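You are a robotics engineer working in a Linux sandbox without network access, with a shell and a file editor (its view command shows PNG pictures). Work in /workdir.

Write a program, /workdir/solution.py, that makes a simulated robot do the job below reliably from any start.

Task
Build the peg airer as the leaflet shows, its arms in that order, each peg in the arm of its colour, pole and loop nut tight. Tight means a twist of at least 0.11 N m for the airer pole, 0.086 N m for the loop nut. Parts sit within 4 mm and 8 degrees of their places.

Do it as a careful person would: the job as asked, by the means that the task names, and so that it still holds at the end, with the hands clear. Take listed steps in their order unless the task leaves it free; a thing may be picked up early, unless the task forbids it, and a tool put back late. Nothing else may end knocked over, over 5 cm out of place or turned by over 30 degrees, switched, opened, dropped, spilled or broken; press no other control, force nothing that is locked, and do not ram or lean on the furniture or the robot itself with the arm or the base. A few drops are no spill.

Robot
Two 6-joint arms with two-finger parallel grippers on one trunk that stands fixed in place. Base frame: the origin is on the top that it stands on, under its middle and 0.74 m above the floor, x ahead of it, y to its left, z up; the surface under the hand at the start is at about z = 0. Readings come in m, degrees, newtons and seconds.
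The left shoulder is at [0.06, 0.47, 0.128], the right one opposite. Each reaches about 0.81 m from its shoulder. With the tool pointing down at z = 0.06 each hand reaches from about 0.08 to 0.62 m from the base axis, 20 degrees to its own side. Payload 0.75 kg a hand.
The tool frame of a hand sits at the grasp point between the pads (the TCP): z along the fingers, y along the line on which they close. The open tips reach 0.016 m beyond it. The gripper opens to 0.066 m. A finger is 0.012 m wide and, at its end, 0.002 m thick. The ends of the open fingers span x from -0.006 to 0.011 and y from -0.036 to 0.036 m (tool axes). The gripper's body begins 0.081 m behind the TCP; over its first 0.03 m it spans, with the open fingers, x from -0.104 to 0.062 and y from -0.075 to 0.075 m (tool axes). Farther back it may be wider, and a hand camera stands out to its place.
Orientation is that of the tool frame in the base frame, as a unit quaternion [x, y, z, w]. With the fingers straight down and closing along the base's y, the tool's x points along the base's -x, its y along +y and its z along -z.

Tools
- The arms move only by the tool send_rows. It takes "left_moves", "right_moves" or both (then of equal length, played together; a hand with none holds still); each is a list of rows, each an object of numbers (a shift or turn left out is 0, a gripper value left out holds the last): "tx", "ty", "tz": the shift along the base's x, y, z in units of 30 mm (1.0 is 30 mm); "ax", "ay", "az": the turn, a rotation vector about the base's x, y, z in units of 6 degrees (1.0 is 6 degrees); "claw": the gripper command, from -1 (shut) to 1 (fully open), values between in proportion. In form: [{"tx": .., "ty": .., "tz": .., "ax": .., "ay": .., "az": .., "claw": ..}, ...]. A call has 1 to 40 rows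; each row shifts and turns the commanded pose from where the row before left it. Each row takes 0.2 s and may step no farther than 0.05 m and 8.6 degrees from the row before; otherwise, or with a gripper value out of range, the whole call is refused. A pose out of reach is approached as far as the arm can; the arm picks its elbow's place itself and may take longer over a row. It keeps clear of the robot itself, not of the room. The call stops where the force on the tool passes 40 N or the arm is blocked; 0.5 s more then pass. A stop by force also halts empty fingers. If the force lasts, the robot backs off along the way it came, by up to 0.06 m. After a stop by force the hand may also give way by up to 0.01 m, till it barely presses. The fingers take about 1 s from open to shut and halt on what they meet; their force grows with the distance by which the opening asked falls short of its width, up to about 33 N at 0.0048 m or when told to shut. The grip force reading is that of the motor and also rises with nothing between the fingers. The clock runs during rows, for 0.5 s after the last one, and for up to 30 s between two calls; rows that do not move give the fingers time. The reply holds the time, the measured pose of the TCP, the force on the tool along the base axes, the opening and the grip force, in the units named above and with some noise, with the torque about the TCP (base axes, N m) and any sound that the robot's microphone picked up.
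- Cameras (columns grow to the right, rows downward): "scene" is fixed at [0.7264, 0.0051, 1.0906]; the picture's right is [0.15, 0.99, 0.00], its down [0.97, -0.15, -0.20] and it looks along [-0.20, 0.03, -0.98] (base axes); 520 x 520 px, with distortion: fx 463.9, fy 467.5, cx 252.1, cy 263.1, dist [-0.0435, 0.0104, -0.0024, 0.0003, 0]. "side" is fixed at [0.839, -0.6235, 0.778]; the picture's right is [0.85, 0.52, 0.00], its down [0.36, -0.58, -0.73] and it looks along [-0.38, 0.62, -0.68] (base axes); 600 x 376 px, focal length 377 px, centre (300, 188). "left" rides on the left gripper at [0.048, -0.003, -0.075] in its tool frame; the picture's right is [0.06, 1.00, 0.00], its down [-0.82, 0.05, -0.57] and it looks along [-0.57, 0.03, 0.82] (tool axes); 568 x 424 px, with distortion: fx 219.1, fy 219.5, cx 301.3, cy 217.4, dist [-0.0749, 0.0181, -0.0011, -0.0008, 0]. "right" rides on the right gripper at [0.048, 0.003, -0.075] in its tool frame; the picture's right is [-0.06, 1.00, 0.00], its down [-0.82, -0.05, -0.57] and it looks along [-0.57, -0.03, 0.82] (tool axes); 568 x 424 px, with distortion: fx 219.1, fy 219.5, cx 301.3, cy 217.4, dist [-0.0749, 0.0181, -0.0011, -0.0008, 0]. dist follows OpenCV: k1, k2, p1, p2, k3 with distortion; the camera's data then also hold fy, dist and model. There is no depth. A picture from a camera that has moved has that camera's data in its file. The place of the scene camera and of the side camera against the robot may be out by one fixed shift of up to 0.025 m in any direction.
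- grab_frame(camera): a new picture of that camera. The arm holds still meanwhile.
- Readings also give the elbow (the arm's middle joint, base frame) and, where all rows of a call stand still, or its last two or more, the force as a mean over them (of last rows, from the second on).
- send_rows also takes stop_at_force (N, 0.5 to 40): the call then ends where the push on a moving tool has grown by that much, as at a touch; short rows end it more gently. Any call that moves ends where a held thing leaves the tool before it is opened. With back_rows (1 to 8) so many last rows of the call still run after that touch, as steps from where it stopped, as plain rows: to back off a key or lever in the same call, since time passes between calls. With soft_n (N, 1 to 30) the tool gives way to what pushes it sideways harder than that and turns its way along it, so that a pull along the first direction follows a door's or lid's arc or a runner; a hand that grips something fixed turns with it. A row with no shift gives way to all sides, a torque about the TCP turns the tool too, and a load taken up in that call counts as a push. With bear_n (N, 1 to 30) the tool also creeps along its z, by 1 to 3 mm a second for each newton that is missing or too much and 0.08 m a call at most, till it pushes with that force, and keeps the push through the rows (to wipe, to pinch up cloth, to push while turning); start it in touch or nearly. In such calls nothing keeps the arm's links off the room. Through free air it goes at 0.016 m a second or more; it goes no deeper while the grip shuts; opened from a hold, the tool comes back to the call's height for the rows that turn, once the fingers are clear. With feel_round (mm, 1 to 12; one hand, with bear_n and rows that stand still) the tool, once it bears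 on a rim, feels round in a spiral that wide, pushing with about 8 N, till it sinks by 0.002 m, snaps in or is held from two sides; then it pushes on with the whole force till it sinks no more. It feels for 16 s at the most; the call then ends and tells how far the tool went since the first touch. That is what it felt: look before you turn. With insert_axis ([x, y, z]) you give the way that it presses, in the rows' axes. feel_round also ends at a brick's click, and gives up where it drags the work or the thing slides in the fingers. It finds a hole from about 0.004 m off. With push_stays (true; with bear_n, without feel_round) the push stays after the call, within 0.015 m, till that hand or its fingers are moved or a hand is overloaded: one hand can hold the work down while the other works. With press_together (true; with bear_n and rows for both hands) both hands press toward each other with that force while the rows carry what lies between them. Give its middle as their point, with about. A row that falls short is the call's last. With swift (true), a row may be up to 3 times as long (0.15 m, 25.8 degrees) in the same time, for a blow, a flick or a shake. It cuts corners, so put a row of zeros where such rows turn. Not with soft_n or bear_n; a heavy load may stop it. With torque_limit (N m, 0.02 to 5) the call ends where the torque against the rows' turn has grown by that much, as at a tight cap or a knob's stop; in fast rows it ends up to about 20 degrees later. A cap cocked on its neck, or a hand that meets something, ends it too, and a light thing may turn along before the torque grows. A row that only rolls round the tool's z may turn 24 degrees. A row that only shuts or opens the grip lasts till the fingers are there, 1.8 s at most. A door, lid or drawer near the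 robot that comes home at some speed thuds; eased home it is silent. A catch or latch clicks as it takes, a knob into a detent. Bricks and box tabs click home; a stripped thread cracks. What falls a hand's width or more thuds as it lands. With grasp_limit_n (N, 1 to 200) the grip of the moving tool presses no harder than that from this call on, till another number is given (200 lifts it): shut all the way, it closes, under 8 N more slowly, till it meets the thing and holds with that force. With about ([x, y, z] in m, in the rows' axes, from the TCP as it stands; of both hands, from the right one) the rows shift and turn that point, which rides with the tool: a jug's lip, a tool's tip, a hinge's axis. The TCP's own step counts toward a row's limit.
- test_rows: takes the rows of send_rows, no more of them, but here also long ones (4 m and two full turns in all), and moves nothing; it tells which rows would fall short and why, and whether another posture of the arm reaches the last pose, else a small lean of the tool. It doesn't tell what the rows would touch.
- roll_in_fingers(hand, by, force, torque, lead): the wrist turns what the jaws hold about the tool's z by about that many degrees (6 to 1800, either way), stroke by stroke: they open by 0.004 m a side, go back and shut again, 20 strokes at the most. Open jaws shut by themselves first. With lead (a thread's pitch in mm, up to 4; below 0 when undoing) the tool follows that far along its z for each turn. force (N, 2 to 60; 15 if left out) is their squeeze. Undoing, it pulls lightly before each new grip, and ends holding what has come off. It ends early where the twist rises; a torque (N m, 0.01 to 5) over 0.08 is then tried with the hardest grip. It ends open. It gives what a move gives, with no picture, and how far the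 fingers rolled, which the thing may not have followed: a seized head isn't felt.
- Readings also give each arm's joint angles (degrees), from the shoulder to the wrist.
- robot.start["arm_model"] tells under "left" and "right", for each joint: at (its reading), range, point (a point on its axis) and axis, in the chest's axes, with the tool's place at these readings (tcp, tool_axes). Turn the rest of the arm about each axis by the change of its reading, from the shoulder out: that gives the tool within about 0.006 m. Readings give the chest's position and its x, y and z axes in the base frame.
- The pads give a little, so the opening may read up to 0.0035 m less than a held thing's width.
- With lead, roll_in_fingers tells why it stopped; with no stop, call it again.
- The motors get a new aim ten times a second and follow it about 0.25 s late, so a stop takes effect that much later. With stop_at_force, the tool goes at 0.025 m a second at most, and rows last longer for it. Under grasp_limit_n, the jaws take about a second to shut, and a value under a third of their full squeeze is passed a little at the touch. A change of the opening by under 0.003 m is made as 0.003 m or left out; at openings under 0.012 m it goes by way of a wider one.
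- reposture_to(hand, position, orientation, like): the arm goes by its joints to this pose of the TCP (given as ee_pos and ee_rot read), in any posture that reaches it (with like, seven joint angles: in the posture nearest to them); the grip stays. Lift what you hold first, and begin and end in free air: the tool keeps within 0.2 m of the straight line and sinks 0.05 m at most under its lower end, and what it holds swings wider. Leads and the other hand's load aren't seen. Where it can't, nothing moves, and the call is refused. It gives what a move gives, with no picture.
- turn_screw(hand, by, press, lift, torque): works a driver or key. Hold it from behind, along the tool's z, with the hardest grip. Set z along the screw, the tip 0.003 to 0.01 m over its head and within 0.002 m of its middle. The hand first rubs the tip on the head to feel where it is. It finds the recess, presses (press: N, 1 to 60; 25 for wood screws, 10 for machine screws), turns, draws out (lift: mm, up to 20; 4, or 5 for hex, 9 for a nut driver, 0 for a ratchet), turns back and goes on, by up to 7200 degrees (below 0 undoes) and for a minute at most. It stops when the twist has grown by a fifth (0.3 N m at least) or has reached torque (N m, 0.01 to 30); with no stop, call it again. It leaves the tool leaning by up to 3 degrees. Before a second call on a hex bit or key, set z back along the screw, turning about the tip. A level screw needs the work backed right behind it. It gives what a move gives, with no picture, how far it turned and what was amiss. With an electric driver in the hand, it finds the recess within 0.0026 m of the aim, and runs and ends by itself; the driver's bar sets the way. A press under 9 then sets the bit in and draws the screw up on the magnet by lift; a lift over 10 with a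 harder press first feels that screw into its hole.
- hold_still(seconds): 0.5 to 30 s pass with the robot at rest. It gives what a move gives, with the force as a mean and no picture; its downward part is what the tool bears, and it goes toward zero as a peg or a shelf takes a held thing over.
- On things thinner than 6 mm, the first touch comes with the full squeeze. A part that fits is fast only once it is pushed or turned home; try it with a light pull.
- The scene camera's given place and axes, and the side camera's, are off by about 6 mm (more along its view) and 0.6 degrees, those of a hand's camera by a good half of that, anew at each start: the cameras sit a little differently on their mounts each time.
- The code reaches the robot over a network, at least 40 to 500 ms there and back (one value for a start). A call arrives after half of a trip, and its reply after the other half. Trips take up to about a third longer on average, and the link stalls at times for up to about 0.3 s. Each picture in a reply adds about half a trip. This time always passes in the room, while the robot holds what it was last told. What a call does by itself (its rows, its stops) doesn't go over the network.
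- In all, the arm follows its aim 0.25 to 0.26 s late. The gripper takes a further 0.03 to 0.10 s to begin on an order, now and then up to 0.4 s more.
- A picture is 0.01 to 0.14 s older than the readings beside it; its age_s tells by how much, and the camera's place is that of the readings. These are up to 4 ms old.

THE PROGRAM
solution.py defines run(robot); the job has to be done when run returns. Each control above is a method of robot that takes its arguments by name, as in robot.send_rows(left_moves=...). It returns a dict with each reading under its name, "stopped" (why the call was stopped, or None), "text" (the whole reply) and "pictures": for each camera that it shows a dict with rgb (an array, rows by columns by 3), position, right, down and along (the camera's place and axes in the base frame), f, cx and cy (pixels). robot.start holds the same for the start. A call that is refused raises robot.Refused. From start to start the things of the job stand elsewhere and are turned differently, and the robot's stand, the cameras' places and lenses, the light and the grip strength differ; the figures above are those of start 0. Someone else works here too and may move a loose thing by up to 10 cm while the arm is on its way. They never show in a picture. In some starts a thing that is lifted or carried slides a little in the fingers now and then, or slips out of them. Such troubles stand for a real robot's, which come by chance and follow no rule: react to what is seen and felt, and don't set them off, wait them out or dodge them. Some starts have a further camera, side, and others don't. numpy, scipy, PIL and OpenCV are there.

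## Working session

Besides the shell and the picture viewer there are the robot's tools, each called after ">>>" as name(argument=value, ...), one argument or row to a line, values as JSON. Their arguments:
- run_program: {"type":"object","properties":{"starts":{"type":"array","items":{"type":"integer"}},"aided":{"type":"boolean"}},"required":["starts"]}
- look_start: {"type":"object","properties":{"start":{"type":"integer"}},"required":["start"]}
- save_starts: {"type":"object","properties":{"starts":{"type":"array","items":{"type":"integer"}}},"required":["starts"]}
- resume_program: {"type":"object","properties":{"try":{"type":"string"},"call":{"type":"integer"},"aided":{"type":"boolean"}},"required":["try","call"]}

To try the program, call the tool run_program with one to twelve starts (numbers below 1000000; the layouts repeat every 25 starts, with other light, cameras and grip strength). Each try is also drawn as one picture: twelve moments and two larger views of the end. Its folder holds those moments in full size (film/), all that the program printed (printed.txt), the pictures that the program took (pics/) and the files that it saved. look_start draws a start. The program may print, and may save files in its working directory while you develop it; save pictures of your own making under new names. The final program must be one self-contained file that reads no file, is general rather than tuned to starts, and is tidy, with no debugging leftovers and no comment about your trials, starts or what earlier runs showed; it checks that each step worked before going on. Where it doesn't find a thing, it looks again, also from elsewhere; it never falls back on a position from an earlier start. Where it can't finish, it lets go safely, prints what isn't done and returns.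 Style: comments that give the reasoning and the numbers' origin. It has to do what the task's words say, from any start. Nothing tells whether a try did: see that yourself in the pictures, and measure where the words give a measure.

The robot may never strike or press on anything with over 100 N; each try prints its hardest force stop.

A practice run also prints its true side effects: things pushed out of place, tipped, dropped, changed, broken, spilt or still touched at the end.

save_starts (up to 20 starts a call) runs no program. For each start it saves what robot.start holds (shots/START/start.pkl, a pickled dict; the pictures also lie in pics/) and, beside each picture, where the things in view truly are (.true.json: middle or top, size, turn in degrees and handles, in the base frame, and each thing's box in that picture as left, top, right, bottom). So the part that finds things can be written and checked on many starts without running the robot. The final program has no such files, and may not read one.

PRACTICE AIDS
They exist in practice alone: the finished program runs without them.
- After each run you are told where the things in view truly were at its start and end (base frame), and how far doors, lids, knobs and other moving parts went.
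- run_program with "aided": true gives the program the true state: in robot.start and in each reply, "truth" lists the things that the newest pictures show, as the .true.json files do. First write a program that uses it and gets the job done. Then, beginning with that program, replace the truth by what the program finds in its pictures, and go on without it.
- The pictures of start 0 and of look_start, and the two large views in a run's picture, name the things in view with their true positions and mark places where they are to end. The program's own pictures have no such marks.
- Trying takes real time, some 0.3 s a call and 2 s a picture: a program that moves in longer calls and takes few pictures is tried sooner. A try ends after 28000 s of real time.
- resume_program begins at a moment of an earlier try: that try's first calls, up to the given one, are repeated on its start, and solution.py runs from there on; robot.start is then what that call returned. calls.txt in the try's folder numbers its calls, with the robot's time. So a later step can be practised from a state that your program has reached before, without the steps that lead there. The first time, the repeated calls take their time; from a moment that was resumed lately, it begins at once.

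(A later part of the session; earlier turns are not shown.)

View /workdir/v/a.png

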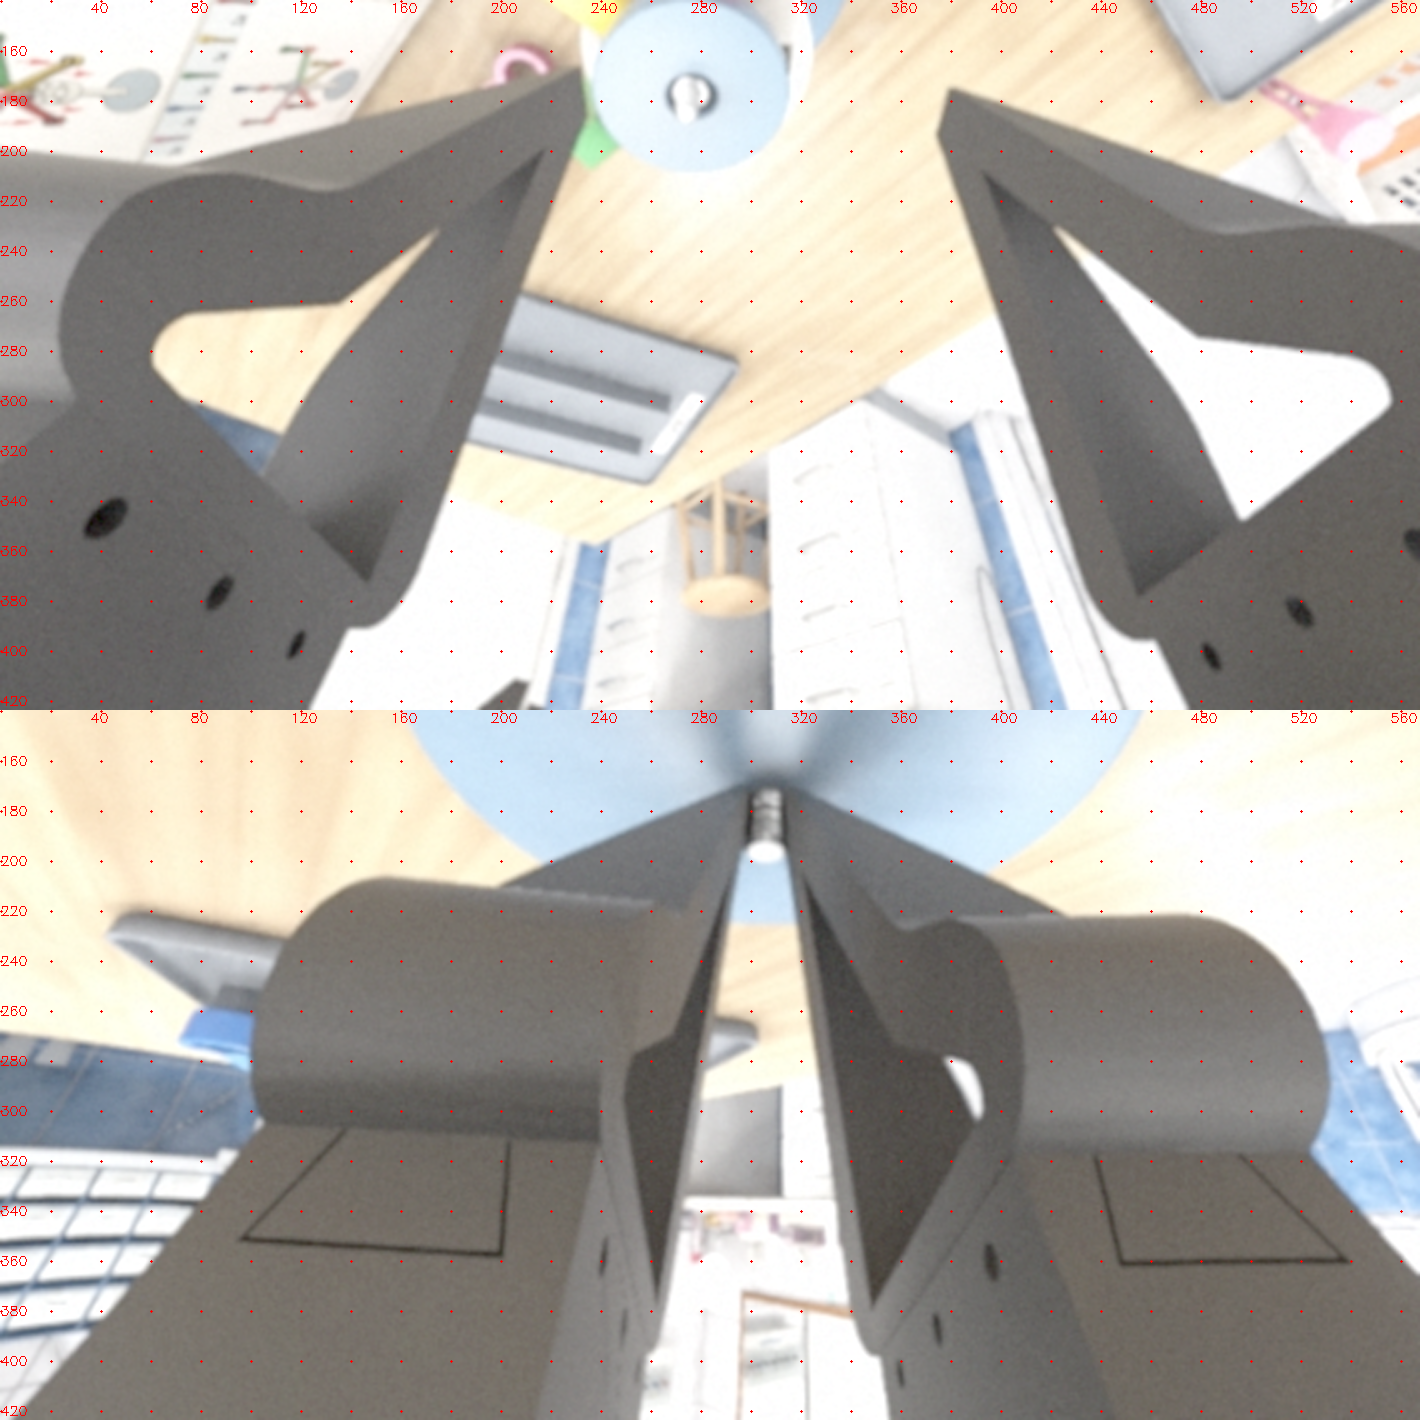

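```bash
cd /workdir && ls && ls dev src runs | head -100 && cat src/a_core.py
```

```text
dev
pics
runs
shots
solution.py
src
start0
v
dev:
aid.py
ba.py
ba2.py
base0.py
em.py
em2.py
mont.py
plot.py
poses.pkl
tr.py
vis0.py
x.sh

runs:
003_start0
004_start0
005_start0
006_start0
006_start25
006_start50
007_start0
007_start1
008_start0
008_start1
009_start0
010_start0
011_start0
012_start0
013_start0
014_start0
015_start0
016_start0
017_start0
018_start0
019_start0
020_start0
021_start0
022_start0
023_start0
024_start0
025_start0
026_start0

src:
a_core.py
import cv2
import numpy as np
from scipy.spatial.transform import Rotation

MM = 1e-3
DEG = np.pi / 180
X, Y, Z = np.eye(3)


# ---------------------------------------------------------------- frames

def rx(d):
    c, s = np.cos(d * DEG), np.sin(d * DEG)
    return np.array([[1, 0, 0], [0, c, -s], [0, s, c]])


def ry(d):
    c, s = np.cos(d * DEG), np.sin(d * DEG)
    return np.array([[c, 0, s], [0, 1, 0], [-s, 0, c]])


def rz(d):
    c, s = np.cos(d * DEG), np.sin(d * DEG)
    return np.array([[c, -s, 0], [s, c, 0], [0, 0, 1]])


def norm(v):
    return np.sqrt(np.sum(np.square(v), -1))


def unit(v):
    return v / np.maximum(norm(v), 1e-12)[..., None]


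def wrap(d, period=360):
    return (d + period / 2) % period - period / 2


def bearing(v):
    return np.arctan2(v[1], v[0]) / DEG


def frame(p=(0, 0, 0), R=np.eye(3)):
    T = np.eye(4)
    T[:3, :3], T[:3, 3] = R, p
    return T


def inv(T):
    return frame(-T[:3, :3].T @ T[:3, 3], T[:3, :3].T)


def apply(T, P):
    return np.asarray(P) @ T[:3, :3].T + T[:3, 3]


def twist(x):
    """The frame of a shift x[:3] and a rotation vector x[3:]."""
    return frame(x[:3], cv2.Rodrigues(np.array(x[3:], float))[0])


def untwist(T):
    return np.r_[T[:3, 3], Rotation.from_matrix(T[:3, :3]).as_rotvec()]


def shifted(T, d):
    return frame(d) @ T


def between(A, B, t):
    turn = Rotation.from_matrix(B[:3, :3] @ A[:3, :3].T).as_rotvec()
    return frame(A[:3, 3] + (B[:3, 3] - A[:3, 3]) * t, cv2.Rodrigues(turn * t)[0] @ A[:3, :3])


def apart(A, B):
    """Distance (m) and angle (degrees) between two frames."""
    d = untwist(inv(A) @ B)
    return norm(d[:3]), norm(d[3:]) / DEG


def pointing(heading, lean=0, roll=0):
    """Tool axes with the fingers down, their tips swung out by lean toward heading, the camera underneath."""
    return rz(heading) @ ry(180 - lean) @ rz(roll)


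# ---------------------------------------------------------------- the arms

UPPER_ARM, FOREARM, HAND = np.array([0.05955, 0, 0.3]), 0.3, 0.1997
LOWEST = np.array([-175, -104, 2, -175, -105, -175.])
HIGHEST = np.array([175, 70, 178, 175, 126, 175.])
PLAY = np.array([0.15, 1.35, 0.3, 0.12, 0.35, 0.33])
OPEN = 0.066


class Arm:
    def __init__(self, robot, name, first):
        self.robot, self.name = robot, name
        self.sign = -1 if name == 'left' else 1
        self.shoulder = np.array([0.06, -0.47 * self.sign, 0.128])
        self.cal = np.zeros(17)
        self.sag = np.array([0, 1.5, 0, 0, 0.3, 0.])
        self.way = np.zeros(6)
        self.read(first)
        self.aim = self.goal = self.q

    def chain(self, q):
        R0 = rz(q[0])
        R1 = R0 @ ry(q[1])
        R2 = R1 @ ry(q[2])
        R3 = R2 @ rz(q[3])
        R = R3 @ ry(q[4]) @ rz(q[5])
        elbow = self.shoulder + R1 @ UPPER_ARM
        wrist = elbow + R2[:, 2] * FOREARM
        pivots = np.array([self.shoulder, self.shoulder, elbow, wrist, wrist, wrist])
        axes = np.array([Z, R1[:, 1], R2[:, 1], R3[:, 2], R3[:, 1], R[:, 2]])
        return frame(wrist + R[:, 2] * HAND, R), pivots, axes

    def nominal(self, q):
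        return self.chain(q)[0]

    def stand(self, cal):
        return frame(self.shoulder) @ twist(np.r_[cal[:5], 0]) @ frame(-self.shoulder)

    def tool(self, q=None, cal=None):
        q, cal = self.q if q is None else q, self.cal if cal is None else cal
        return self.stand(cal) @ self.nominal(q + cal[5:11] / DEG)

    def joints(self, T, near=None, reach=0.601):
        T = inv(self.stand(self.cal)) @ T
        w = T[:3, 3] - T[:3, 2] * HAND - self.shoulder
        if not 0.15 < norm(w) < reach:
            return None
        upper, crook = norm(UPPER_ARM), np.arctan2(UPPER_ARM[0], UPPER_ARM[2])
        bend = np.arccos((w @ w - upper ** 2 - FOREARM ** 2) / (2 * upper * FOREARM))
        lift = np.arctan2(norm(w[:2]), w[2]) - np.arctan2(FOREARM * np.sin(bend), upper + FOREARM * np.cos(bend))
        M = (rz(bearing(w)) @ ry((lift + bend) / DEG)).T @ T[:3, :3]
        ways = [np.array([bearing(w), (lift - crook) / DEG, (bend + crook) / DEG, bearing(s * M[:2, 2]),
                          s * np.arccos(np.clip(M[2, 2], -1, 1)) / DEG, bearing(s * M[2, :2] * [-1, 1])])
                - self.cal[5:11] / DEG for s in (1, -1)]
        q = min(ways, key=lambda q: abs(q[3] - (0 if near is None else near[3])))
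        return q if np.all((q > LOWEST + 3) & (q < HIGHEST - 3)) else None

    def read(self, reply):
        self.reply = reply
        s = self.sign
        q = np.array(reply[self.name + '_joint angles'])[[0, 1, 3, 4, 5, 6]] * [s, 1, 1, s, 1, s]
        T, pivots, axes = self.chain(q)
        turn = Rotation.from_quat(reply[self.name + '_ee_rot']) * Rotation.from_matrix(T[:3, :3].T)
        miss = np.r_[(reply[self.name + '_ee_pos'] - T[:3, 3]) / 1e-4, turn.as_rotvec() / 1e-3, np.zeros(6)]
        J = np.r_[np.cross(axes, T[:3, 3] - pivots).T * DEG / 1e-4, axes.T * DEG / 1e-3, np.eye(6) / 0.03]
        self.q = q + np.linalg.lstsq(J, miss, rcond=None)[0]
        self.width = reply[self.name + '_gripper_width']

    def send(self, rows, **options):
        for i in range(0, len(rows), 40):
            self.read(self.robot.send_rows(**{self.name + '_moves': rows[i:i + 40]}, **options))
            if self.reply['stopped'] or 'now the measured' in self.reply['text']:
                note('STOP', self.reply['stopped'], self.reply['text'].split('clock')[0])
                self.aim = self.goal = self.q
                return False
        return True

    def steer(self, aims, rest=0, **options):
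        rows = []
        for aim in aims:
            A, B = self.nominal(self.aim), self.nominal(aim)
            shift, turn = B[:3, 3] - A[:3, 3], Rotation.from_matrix(B[:3, :3] @ A[:3, :3].T).as_rotvec(degrees=True)
            n = int(max(norm(shift) / 0.048, norm(turn) / 8.4)) + 1
            rows += [dict(zip(('tx', 'ty', 'tz', 'ax', 'ay', 'az'), (np.r_[shift / 0.03, turn / 6] / n).tolist()))] * n
            self.aim = aim
        return self.send(rows + [{'tx': 0.0}] * rest, **options)

    def follow(self, path, learn=0.7, **options):
        aims = []
        before = self.q if learn else self.goal
        for q in path:
            self.way = np.clip(self.way + (q - before) / 0.1, -1, 1)
            aims.append(q - self.sag + self.way * PLAY)
            before = q
        self.goal = path[-1]
        done = self.steer(aims, 2, **options)
        if done:
            self.sag += learn * np.clip(self.q - self.goal, -1.5, 1.5)
        return done

    def anchor(self):
        self.aim = self.q - self.sag
        T = self.nominal(self.aim)
        self.read(self.robot.reposture_to(hand=self.name, position=T[:3, 3].tolist(),
                                          orientation=Rotation.from_matrix(T[:3, :3]).as_quat().tolist(),
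                                          like=list(self.reply[self.name + '_joint angles'])))
        self.goal, self.way = self.q, np.zeros(6)

    def swing(self, q, pace=3.0):
        n = int(np.max(np.abs(q - self.q) / [1, 1, 1.5, 2.5, 2.5, 2.5]) / pace) + 2
        t = np.arange(1, n + 1) / n
        return self.follow(self.q + (q - self.q) * (t - 0.8 * np.sin(2 * np.pi * t) / (2 * np.pi))[:, None])

    def straight(self, A, B, near, step):
        distance, angle = apart(A, B)
        n = int(max(distance / step, angle / 6)) + 1
        path = []
        for k in range(1, n + 1):
            near = self.joints(between(A, B, k / n), near, 0.604)
            if near is None:
                return None
            path.append(near)
        return path

    def line(self, T, step=0.012, learn=0.7, **options):
        return self.follow(self.straight(self.tool(self.q if learn else self.goal), T, self.q, step), learn, **options)

    def joint_step(self, shift, turn=(0, 0, 0), point=(0, 0, 0)):
        T, pivots, axes = self.chain(self.q)
        return np.linalg.solve(np.r_[np.cross(axes, apply(T, point) - pivots).T, axes.T] * DEG, np.r_[shift, turn])

    def sink(self, depth, rows=1, rest=1):
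        step = depth / norm(self.tool()[:2, 3] - self.shoulder[:2]) / DEG
        slack = (np.sign(step) - self.way[1]) * PLAY[1] * 0.85
        self.way[1] = np.sign(step)
        return self.steer([self.aim + np.eye(6)[1] * (slack + step * k / rows) for k in range(1, rows + 1)], rest)

    def settle(self, T, point=(0, 0, 0), across=0.7 * MM, height=2 * MM, tries=14):
        for k in range(tries):
            miss = apply(T, point) - apply(self.tool(), point)
            if abs(miss[2]) > height:
                self.sink(-0.7 * miss[2])
            elif norm(miss[:2]) > across:
                self.steer([self.aim + self.joint_step(0.7 * miss * [1, 1, 0])], 1)
            else:
                break
        note('settle', k, (apply(self.tool(), point) - apply(T, point)) / MM)

    def seat(self, point, place, rim, floor, press=7 * MM, widest=4 * MM):
        here = apply(self.tool(), point)
        place = np.array(place[:2])
        wanted = here[2]
        radius, phase, offset = 0, 0, np.zeros(3)
        per_metre = np.eye(6)[1] / norm(here[:2] - self.shoulder[:2]) / DEG
        slack = (1 - self.way[1]) * PLAY[1] * 0.85 * np.eye(6)[1]
        self.way[1] = 1
        trace = []
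        for _ in range(90):
            inside = here[2] < rim - 4 * MM
            stalled = here[2] - wanted > press
            if stalled and (here[2] < floor + 2 * MM or radius > widest):
                break
            if inside:
                place += 0.3 * (here[:2] - place)
            aim = self.aim + slack + self.joint_step(np.r_[place - here[:2], 0] * (0.25 if stalled else 0.5))
            slack = 0
            if stalled:
                radius = max(radius + 0.1 * MM, 1.0 * MM)
                aims = []
                for _ in range(2):
                    phase += 50
                    aim = aim + self.joint_step(rz(phase) @ X * radius - offset)
                    offset = rz(phase) @ X * radius
                    aims.append(aim)
            else:
                radius = 0
                room = min(wanted, here[2]) - (floor if inside else rim)
                if room > 14 * MM and here[2] - wanted < 3 * MM:
                    wanted -= 6 * MM
                    aims = [aim + self.joint_step(-6 * MM * Z * k / 2) for k in (1, 2)]
                else:
                    wanted -= 2.5 * MM
                    aims = [aim + per_metre * 2.5 * MM]
            if not self.steer(aims):
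                break
            here = apply(self.tool(), point)
            wanted = min(wanted, here[2])
            trace.append(np.round(np.r_[here[:2] - place, here[2] - rim, radius] / MM, 1).tolist())
        note('seat', len(trace), *trace[:3], '..', *trace[3:-1:3], trace[-1])
        self.steer([self.aim - per_metre * (here[2] - wanted) - self.joint_step(offset)])
        return here[2]

    def jaws(self, width, force=200):
        self.send([{'claw': float(np.clip(2 * width / OPEN - 1, -1, 1))}], grasp_limit_n=force)
        return self.width
```

```bash
cd /workdir && cat dev/aid.py dev/x.sh dev/vis0.py dev/ba.py dev/mont.py
```

```text
import pickle
np.set_printoptions(precision=4, suppress=True, linewidth=200)
def note(*a): print(*[np.round(x,2) if isinstance(x,(np.ndarray,float)) else x for x in a])
CAL0={'left':[-6.86,-1.55,0.01,0.17,-0.47,-0.33,0.88,-0.68,1.27,-1.1,0.58,-0.1,1.87,-1.36,-0.08,0.08,0.08],'right':[-2.08,2.07,-0.33,-0.11,-0.23,1.43,0.17,-0.05,-4.28,-0.58,4.66,3.03,0.86,-4.91,-0.03,0.29,0.25]}
def arms(robot,anchor=(1,1)):
    first=robot.hold_still(seconds=0.5); A=[Arm(robot,n,first) for n in ('left','right')]
    for a,k in zip(A,anchor):
        a.cal=np.array(CAL0[a.name])*np.r_[[MM]*3,[DEG]*8,[MM]*3,[DEG]*3]
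        if k: a.anchor()
        else: a.aim=a.q-a.sag
    return A
def truth(robot,cam='side',show=()):
    T={t['name']:t for t in robot.grab_frame(camera=cam)['truth']}
    for n in T:
        if any(s in n for s in show): print('  T',n,T[n]['centre'],T[n]['yaw'],T[n]['tilt'],T[n]['foot_top_z'])
    return T
def say(a,tag=''):
    r=a.reply; n=a.name
    note(tag,n[0],r['clock'],a.tool()[:3,3]/MM,'F',r[n+'_ft_force'],r[n+'_moment'],'w',round(a.width*1e3,1),'g',r[n+'_grasp_force'],{k:v for k,v in r.items() if not k.startswith(('left','right','chest','text','pictures','truth','clock','stops so','stopped in')) and v})
def at(a,p,lean=0,roll=0,heading=None):
    p=np.array(p,float); return frame(p,pointing(bearing(p-a.shoulder) if heading is None else heading,lean,roll))
def goto(a,T): a.swing(a.joints(T))
def lookat(a,target,dist,heading,elev):
    "camera ray to target at elev degrees below horizontal, 15 deg above the camera axis"
    lean=90-elev-25
    R=pointing(heading,lean); d=rz(heading)@np.array([np.cos(elev*DEG),0,-np.sin(elev*DEG)])
    return frame(np.array(target)-d*dist-R@[0.048,0,-0.075],R)
#!/bin/sh
cd /workdir; cat src/a_core.py dev/aid.py > solution.py; cat >> solution.py
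import numpy as np, cv2
from scipy.spatial.transform import Rotation as Rot
from base0 import *
MM=1e-3
def unit(v): return v/np.maximum(np.linalg.norm(v,axis=-1,keepdims=True),1e-12)
def frame(p=(0,0,0),R=np.eye(3)):
    T=np.eye(4); T[:3,:3]=R; T[:3,3]=p; return T
def inv(T): return frame(-T[:3,:3].T@T[:3,3],T[:3,:3].T)
def app(T,P): return np.asarray(P)@T[:3,:3].T+T[:3,3]
def tw(x): return frame(x[:3],cv2.Rodrigues(np.array(x[3:6],float))[0])
class Pic:
    def __init__(s,d):
        s.rgb=d['rgb']; s.im=cv2.GaussianBlur(s.rgb.astype(np.float32),(0,0),0.6)
        u,_,v=np.linalg.svd(np.c_[d['right'],d['down'],d['along']]); s.T0=frame(d['position'],u@v); s.T=s.T0.copy()
        s.f=np.array([d['f'],d.get('fy',d['f'])]); s.c=np.array([d['cx'],d['cy']]); s.k=np.array(d.get('dist',np.zeros(5)),float)
        s.block=np.zeros(s.rgb.shape[:2],bool)
    def pix(s,C):
        z=np.maximum(C[...,2],1e-3); x=C[...,0]/z; y=C[...,1]/z; r=np.minimum(x*x+y*y,6); k1,k2,p1,p2,k3=s.k
        g=1+r*(k1+r*(k2+r*k3))
        return np.stack([x*g+2*p1*x*y+p2*(r+2*x*x),y*g+p1*(r+2*y*y)+2*p2*x*y],-1)*s.f+s.c
    def project(s,P): return s.pix(app(inv(s.T),P))
    def rays(s,uv):
        K=np.array([[s.f[0],0,s.c[0]],[0,s.f[1],s.c[1]],[0,0,1]])
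        n=cv2.undistortPoints(np.asarray(uv,float).reshape(-1,1,2),K,s.k).reshape(-1,2)
        return unit(np.c_[n,np.ones(len(n))])@s.T[:3,:3].T
    def onz(s,uv,z):
        d=s.rays(uv); return s.T[:3,3]+d*((z-s.T[2,3])/d[:,2:3])
    def sample(s,uv,im=None):
        uv=uv.astype(np.float32); return cv2.remap(s.im if im is None else im,uv[...,0],uv[...,1],cv2.INTER_LINEAR,borderMode=cv2.BORDER_REPLICATE)
class Cyl:
    "frustum with optional bore"
    def __init__(s,r,z0,z1,bore=0,r1=None,x=0,y=0,n=36,m=6):
        s.r=r; s.r1=r if r1 is None else r1; s.z0=z0; s.z1=z1; s.bore=bore; s.o=np.array([x,y,0]); s.n=n; s.m=m
    def sd(s,P):
        P=P-s.o; rho=np.hypot(P[...,0],P[...,1]); z=P[...,2]
        d=np.maximum(rho-(s.r+(s.r1-s.r)*(z-s.z0)/(s.z1-s.z0)),np.maximum(s.z0-z,z-s.z1))
        return np.maximum(d,s.bore-rho) if s.bore else d
    def edges(s,eye):
        a=(np.arange(s.n)+.5)*2*np.pi/s.n; U=np.c_[np.cos(a),np.sin(a),0*a]; Tn=np.c_[-U[:,1],U[:,0],0*a]; Z=np.array([0,0,1.]); sl=(s.r1-s.r)/(s.z1-s.z0)
        out=[]
        for r,z,sg in ((s.r,s.z0,-1),(s.r1,s.z1,1)):
            out.append((s.o+U*r+Z*z,Tn,unit(U-sl*Z),0*U+sg*Z))
            if s.bore: out.append((s.o+U*s.bore+Z*z,Tn,-U,0*U+sg*Z))
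        e=eye-s.o; c=np.clip((s.r+sl*(e[2]-s.z0))/np.hypot(e[0],e[1]),-1,1); t=(np.arange(s.m)[:,None]+.5)/s.m
        for sg in (1,-1):
            b=np.arctan2(e[1],e[0])+sg*np.arccos(c); u=np.array([np.cos(b),np.sin(b),0]); P=s.o+u*(s.r+(s.r1-s.r)*t)+Z*(s.z0+(s.z1-s.z0)*t)
            v=unit(eye-P); n=unit(u-sl*Z)
            out.append((P,0*P+unit(Z+sl*u),n+.02*v,n-.02*v))
        return [np.concatenate(x) for x in zip(*out)]
class Box:
    def __init__(s,lo,hi,n=(6,6,6),yaw=0): s.lo=np.array(lo,float); s.hi=np.array(hi,float); s.n=n; s.R=rz(yaw)
    def sd(s,P):
        P=P@s.R; return np.maximum(s.lo-P,P-s.hi).max(-1)
    def edges(s,eye):
        out=[]; I=np.eye(3); c=(s.lo+s.hi)/2; h=(s.hi-s.lo)/2
        for a in range(3):
            b,d=(a+1)%3,(a+2)%3; t=(np.arange(s.n[a])[:,None]+1)/(s.n[a]+1)*2-1
            for sb in (1,-1):
                for sd in (1,-1):
                    P=c+h*(I[a]*t+sb*I[b]+sd*I[d]); out.append((P,0*P+I[a],0*P+sb*I[b],0*P+sd*I[d]))
        return [np.concatenate(x)@s.R.T for x in zip(*out)]
class Pocket:
    def __init__(s,r0,r1,w,z,yaw): s.c=np.array([[r0,-w,z],[r1,-w,z],[r1,w,z],[r0,w,z]])@rz(yaw).T
    def sd(s,P): return np.ones(P.shape[:-1])
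    def edges(s,eye):
        out=[]; t=np.array([[.25],[.42],[.58],[.75]])
        for a,b in zip(s.c,np.roll(s.c,-1,0)):
            P=a+(b-a)*t; T=unit(b-a); out.append((P,0*P+T,0*P+[-T[1],T[0],0],0*P+[0,0,1]))
        return [np.concatenate(x) for x in zip(*out)]
class Loop:
    def __init__(s,R,r,z): s.R=R; s.r=r; s.z=z
    def sd(s,P): return np.hypot(np.hypot(P[...,0],P[...,2]-s.z)-s.R,P[...,1])-s.r
    def edges(s,eye):
        a=(np.arange(32)+.5)*2*np.pi/32; C=np.c_[s.R*np.cos(a),0*a,s.z+s.R*np.sin(a)]; T=np.c_[-np.sin(a),0*a,np.cos(a)]; v=unit(eye-C); n=unit(np.cross(T,v))
        return [np.concatenate(x) for x in zip(*[(C+g*s.r*n,T,g*n+.1*v,g*n-.1*v) for g in (1,-1)])]
class Body:
    def __init__(s,name,solids,colour,T): s.name=name; s.solids=solids; s.colour=colour; s.T=T
    def sd(s,P): return np.min([q.sd(P) for q in s.solids],0)
    def edges(s,eye):
        E=[q.edges(eye) for q in s.solids]
        return [np.concatenate(x) for x in zip(*E)]+[np.concatenate([np.full(len(e[0]),isinstance(q,Pocket)) for q,e in zip(s.solids,E)])]
STEPS=np.r_[0,1,2,3.5,5,7,10:40:3,40:160:6]*MM
def visible(b,pic,others):
    eye=app(inv(b.T),pic.T[:3,3]); P,T,A,B,pocket=b.edges(eye); v=unit(eye-P)
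    fa=(A*v).sum(1)>0; fb=(B*v).sum(1)>0
    I=np.flatnonzero((fa!=fb)|(pocket&fb))
    uv=pic.project(app(b.T,P[I])); h,w=pic.block.shape
    ok=(uv>3).all(1)&(uv<[w-4,h-4]).all(1)&(app(inv(pic.T)@b.T,P[I])[:,2]>0.02); I=I[ok]; uv=uv[ok]
    I=I[~pic.block[uv[:,1].astype(int),uv[:,0].astype(int)]]
    out=unit(np.cross(T,v)); out*=np.sign((out*np.where(pocket[:,None],A,A+B)).sum(1,keepdims=True))
    S=P+np.where(pocket[:,None],B,out)*0.3*MM
    ray=S[I,None]+v[I,None]*STEPS[:,None]; ok=b.sd(ray).min(1)>0
    for o in others:
        if o is not b and np.linalg.norm(o.T[:3,3]-b.T[:3,3])<0.25: ok&=o.sd(app(inv(o.T)@b.T,ray[:,2:])).min(1)>-0.2*MM
    I=I[ok]
    I=I[(b.sd(S[I,None]-v[I,None]*STEPS[:,None]).min(1)>0)|pocket[I]]
    return I,out[I]
HUE={'red':(358,),'yellow':(50,),'green':(125,),'blue':(215,),'pink':(335,),'slate':(208,)}
def like(c,rgb):
    r,g,b=np.moveaxis(rgb+6,-1,0); s=r+g+b
    if c=='red': return (r-np.maximum(g,b)-np.maximum(g-b,0))/s*3
    if c=='yellow': return (np.minimum(g,r)-b-.8*np.abs(r-g))/s*4
    if c=='green': return (g-np.maximum(r,b))/s*4
    if c=='blue': return (b-r)/s*3
    if c=='slate': return (b-r)/s*6
    if c=='pink': return (np.minimum((r-g)*.5,b-g))/s*20
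    if c=='white': return np.log(np.minimum(r,b))*1.5
    if c=='tray': return (b-r)/s*5
def measure(pic,uv,n,colour,R):
    s=np.arange(-R-2,R+2.01,0.5); t=np.c_[-n[:,1],n[:,0]]
    prof=np.mean([pic.sample(uv[:,None]+n[:,None]*s[:,None]+t[:,None]*k) for k in (-1,0,1)],0)
    g=np.linalg.norm(prof[:,2:]-prof[:,:-2],axis=2)[:,2:-2]
    L=like(colour,prof); pol=np.clip(L[:,:-8]-L[:,8:],0,1)
    a,m,c=g[:,:-2],g[:,1:-1],g[:,2:]; s=s[4:-4]
    sc=(m>=a)*(m>c)*m/(m+10)*pol*np.exp(-.5*(s/R)**2)
    k=sc.argmax(1); i=np.arange(len(k)); a,m,c=a[i,k],m[i,k],c[i,k]
    return s[k]+0.25*np.clip((c-a)/np.maximum(2*m-a-c,1e-6),-1,1),sc[i,k]
def normals(pic,b,P,T,out):
    uv=pic.project(app(b.T,P)); t=unit(pic.project(app(b.T,P+T*1e-4))-uv); n=np.c_[-t[:,1],t[:,0]]
    return uv,n*np.sign(((pic.project(app(b.T,P+out*1e-4))-uv)*n).sum(1,keepdims=True))
def observe(pic,bodies,R,allb=None):
    O=[]
    for b in bodies:
        if b.colour is None: continue
        I,out=visible(b,pic,allb or bodies)
        if len(I)==0: continue
        P,T=[x[I] for x in b.edges(app(inv(b.T),pic.T[:3,3]))[:2]]
        uv,n=normals(pic,b,P,T,out); d,w=measure(pic,uv,n,b.colour,R)
        O.append(dict(b=b,I=I,P=P,uv=uv,n=n,hit=uv+n*d[:,None],w=w))
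    return O
def draw(pic,O,sc=2):
    im=cv2.resize(pic.rgb[:,:,::-1],None,fx=sc,fy=sc,interpolation=cv2.INTER_CUBIC)
    for o in O:
        for p,w in zip(o['uv'],o['w']): cv2.circle(im,tuple(np.round(((p+.5)*sc-.5)*16).astype(int)),16,(0,0,0) if w>0.1 else (255,0,255),-1,cv2.LINE_AA,4)
    return im
import sys; sys.path.insert(0,'/workdir/dev')
from vis0 import *; from mont import *
G0=dict(aw=5,ah=14,ar=14.5,ab=9.8,arh=14,at=13,hubr=36,hubh=24,bossr=12,hubb=7,p0=16,p1=29.5,pw=5.3,discr=26,discb=7,poler=11,poleh=90,spr=6,sph=140,nutr=13,nuth=14,lR=15.5,lr=3.5,lz=31,
 pegh=64,pegn=9,pegnh=50,footr=68,footh=10,tx=120,ty=135,th=10,tr=15,rx=-110,rw=16,rl=118,rt=5,rp=5,rh=74)
def shapes(g):
    g={k:v*MM for k,v in g.items()}; m=MM
    S={}
    S['arm']=[Box([-74.5*m,-g['aw'],32*m-g['ah']],[74.5*m-g['ar']-g['ab']-2*m,g['aw'],32*m],(24,3,3)),Box([-74.5*m,-g['aw'],0],[-74.5*m+g['at'],g['aw'],32*m],(3,3,6)),Cyl(g['ar'],32*m-g['arh'],32*m,g['ab'],x=74.5*m-g['ar'],n=28,m=3)]
    S['hub']=[Cyl(g['hubr'],0,g['hubh'],n=48),Cyl(g['bossr'],g['hubh'],37*m)]+[Pocket(g['p0'],g['p1'],g['pw'],g['hubh'],72*k) for k in range(5)]
    S['disc']=[Cyl(g['discr'],0,12*m,g['discb'],m=3)]
    S['pole']=[Cyl(g['poler'],0,g['poleh'],m=20,n=20)]
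    S['spindle']=[Cyl(g['spr'],g['poleh'],152*m,m=20)]
    S['nut']=[Cyl(g['nutr'],0,g['nuth'],m=3),Loop(g['lR'],g['lr'],g['lz'])]
    S['peg']=[Cyl(13*m,g['pegh'],74.5*m,m=3),Cyl(g['pegn'],g['pegnh'],g['pegh'],m=3,n=2)]
    S['legs']=[Cyl(6*m,0,g['pegnh'],r1=9*m)]
    S['foot']=[Cyl(g['footr'],0,g['footh'],n=72,m=1)]
    S['tray']=[Box([-g['tx'],-g['ty'],0],[g['tx'],g['ty'],g['th']],(14,14,1))]
    S['rack']=[Box([-g['rl'],-g['rx']-g['rw'],g['rh']-g['rt']],[g['rl'],-g['rx']+g['rw'],g['rh']])]
    return S
def make(truth):
    B=[]
    for t in truth:
        n=t['name']; T=frame(t['centre'][:2]+[t['foot_top_z'][0]],rz(t['yaw']))
        for key,kind,col in (('airer arm','arm',n.split()[0]),('hub','hub','white'),('disc','disc','slate'),('pole','pole','white'),('pole','spindle',None),('nut','nut','white'),('peg','peg',n.split()[0]),('peg','legs',None),('foot','foot','slate'),('parts tray','rack',None)):
            if n.endswith(key): b=Body(n+kind,None,col,T@frame(R=rz(HUBYAW if kind=='hub' else 0))); b.kind=kind; B.append(b)
    return B
HUBYAW=-18
def setshape(B,g):
    S=shapes(g)
    for b in B: b.solids=S[b.kind]
def fingermask(pics):
    m=np.percentile([p.rgb.max(2) for p in pics],85,axis=0)<125
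    m=cv2.morphologyEx(m.astype(np.uint8),cv2.MORPH_CLOSE,np.ones((15,15)))
    return cv2.dilate(m,np.ones((9,9)))>0
def coarse(pic,B,span=30):
    O=observe(pic,B,2); best=None
    S=0; d=np.stack(np.meshgrid(np.arange(-span,span+1,1.5),np.arange(-span,span+1,1.5)),-1).reshape(-1,2)
    res=[]
    Ls={o['b'].colour:like(o['b'].colour,pic.im) for o in O}
    for a in (-3,0,3):
        S=0
        for o in O:
            uv=(o['uv'][::2]-pic.c)@rz(a)[:2,:2].T+pic.c; n=o['n'][::2]; L=Ls[o['b'].colour]
            S=S+np.clip(pic.sample(uv[:,None]+d-2.5*n[:,None],L)-pic.sample(uv[:,None]+d+2.5*n[:,None],L),-.5,.7).sum(0)
        res.append((S.max(),a,d[S.argmax()]))
    _,a,dd=max(res,key=lambda r:r[0])
    pic.T=pic.T@tw([0,0,0,0,0,-np.radians(a)])@tw([0,0,0,dd[1]/240,-dd[0]/240,0])
def fitcam(pic,B,Rs=(10,8,6,4,3,2)):
    for R in Rs:
        O=observe(pic,B,R)
        if not O: return O
        P=np.concatenate([app(o['b'].T,o['P']) for o in O]); n,hit,w=[np.concatenate([o[k] for o in O]) for k in ('n','hit','w')]
        for it in range(4):
            f=lambda x:((pic.pix(app(inv(pic.T@tw(x)),P))-hit)*n).sum(1)
            r=f(np.zeros(6)); J=np.array([(f(e*1e-5)-r)/1e-5 for e in np.eye(6)]).T; W=w/(1+(r/(R/4))**2)
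            H=J.T@(J*W[:,None]); x=-np.linalg.solve(H+np.diag([1e5]*3+[2e3]*3),J.T@(W*r)); pic.T=pic.T@tw(x)
    pic.H=H; pic.rms=np.sqrt((W*r*r).sum()/W.sum()); pic.fit=W.sum()/len(W)
    return observe(pic,B,2)
def load(run,cam):
    G=pickle.load(open(f'/workdir/runs/{run}/log.pkl','rb')); pics=[]
    for a,g in zip(G,G[1:]):
        if cam in g['pictures']:
            p=Pic(g['pictures'][cam]); p.read=a; p.truth=g['truth']; pics.append(p)
    m=fingermask(pics)
    for p in pics: p.block=m
    return pics
if __name__=='__main__':
    from tr import truth
    tt=list(truth(0).values())+[dict(name='airer parts tray',centre=[.51,.32,0],yaw=90,foot_top_z=[0,0])]
    B=make(tt); setshape(B,G0)
    for cam,idx in (('right',(0,2,6,9)),('left',(0,2,3,17))):
        pics=load('006_start0',cam); ims=[]
        for i in idx:
            p=pics[i]; coarse(p,B); O=fitcam(p,B); ims.append(draw(p,O))
            D=inv(p.T0)@p.T; print(i,p.rms,p.fit,D[:3,3]*1e3,Rot.from_matrix(D[:3,:3]).as_rotvec(degrees=True))
        mont([i[:700,150:1050] for i in ims],2,f'/workdir/v/{cam}.png')
import sys, cv2, numpy as np
def mont(ims, cols, out=None, scale=1.0, labels=None):
    h=max(i.shape[0] for i in ims); w=max(i.shape[1] for i in ims)
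    rows=(len(ims)+cols-1)//cols
    M=np.zeros((rows*h,cols*w,3),np.uint8)
    for k,i in enumerate(ims):
        if i.ndim==2: i=cv2.cvtColor(i,cv2.COLOR_GRAY2BGR)
        M[(k//cols)*h:(k//cols)*h+i.shape[0],(k%cols)*w:(k%cols)*w+i.shape[1]]=i
        if labels: cv2.putText(M,str(labels[k]),((k%cols)*w+3,(k//cols)*h+16),0,0.55,(0,0,255),2)
    if scale!=1: M=cv2.resize(M,None,fx=scale,fy=scale,interpolation=cv2.INTER_AREA if scale<1 else cv2.INTER_CUBIC)
    if out: cv2.imwrite(out,M)
    return M
if __name__=='__main__':
    out=sys.argv[1]; cols=int(sys.argv[2]); sc=float(sys.argv[3])
    mont([cv2.imread(f) for f in sys.argv[4:]],cols,out,sc,[f.split('/')[-1][:-4] for f in sys.argv[4:]])
```

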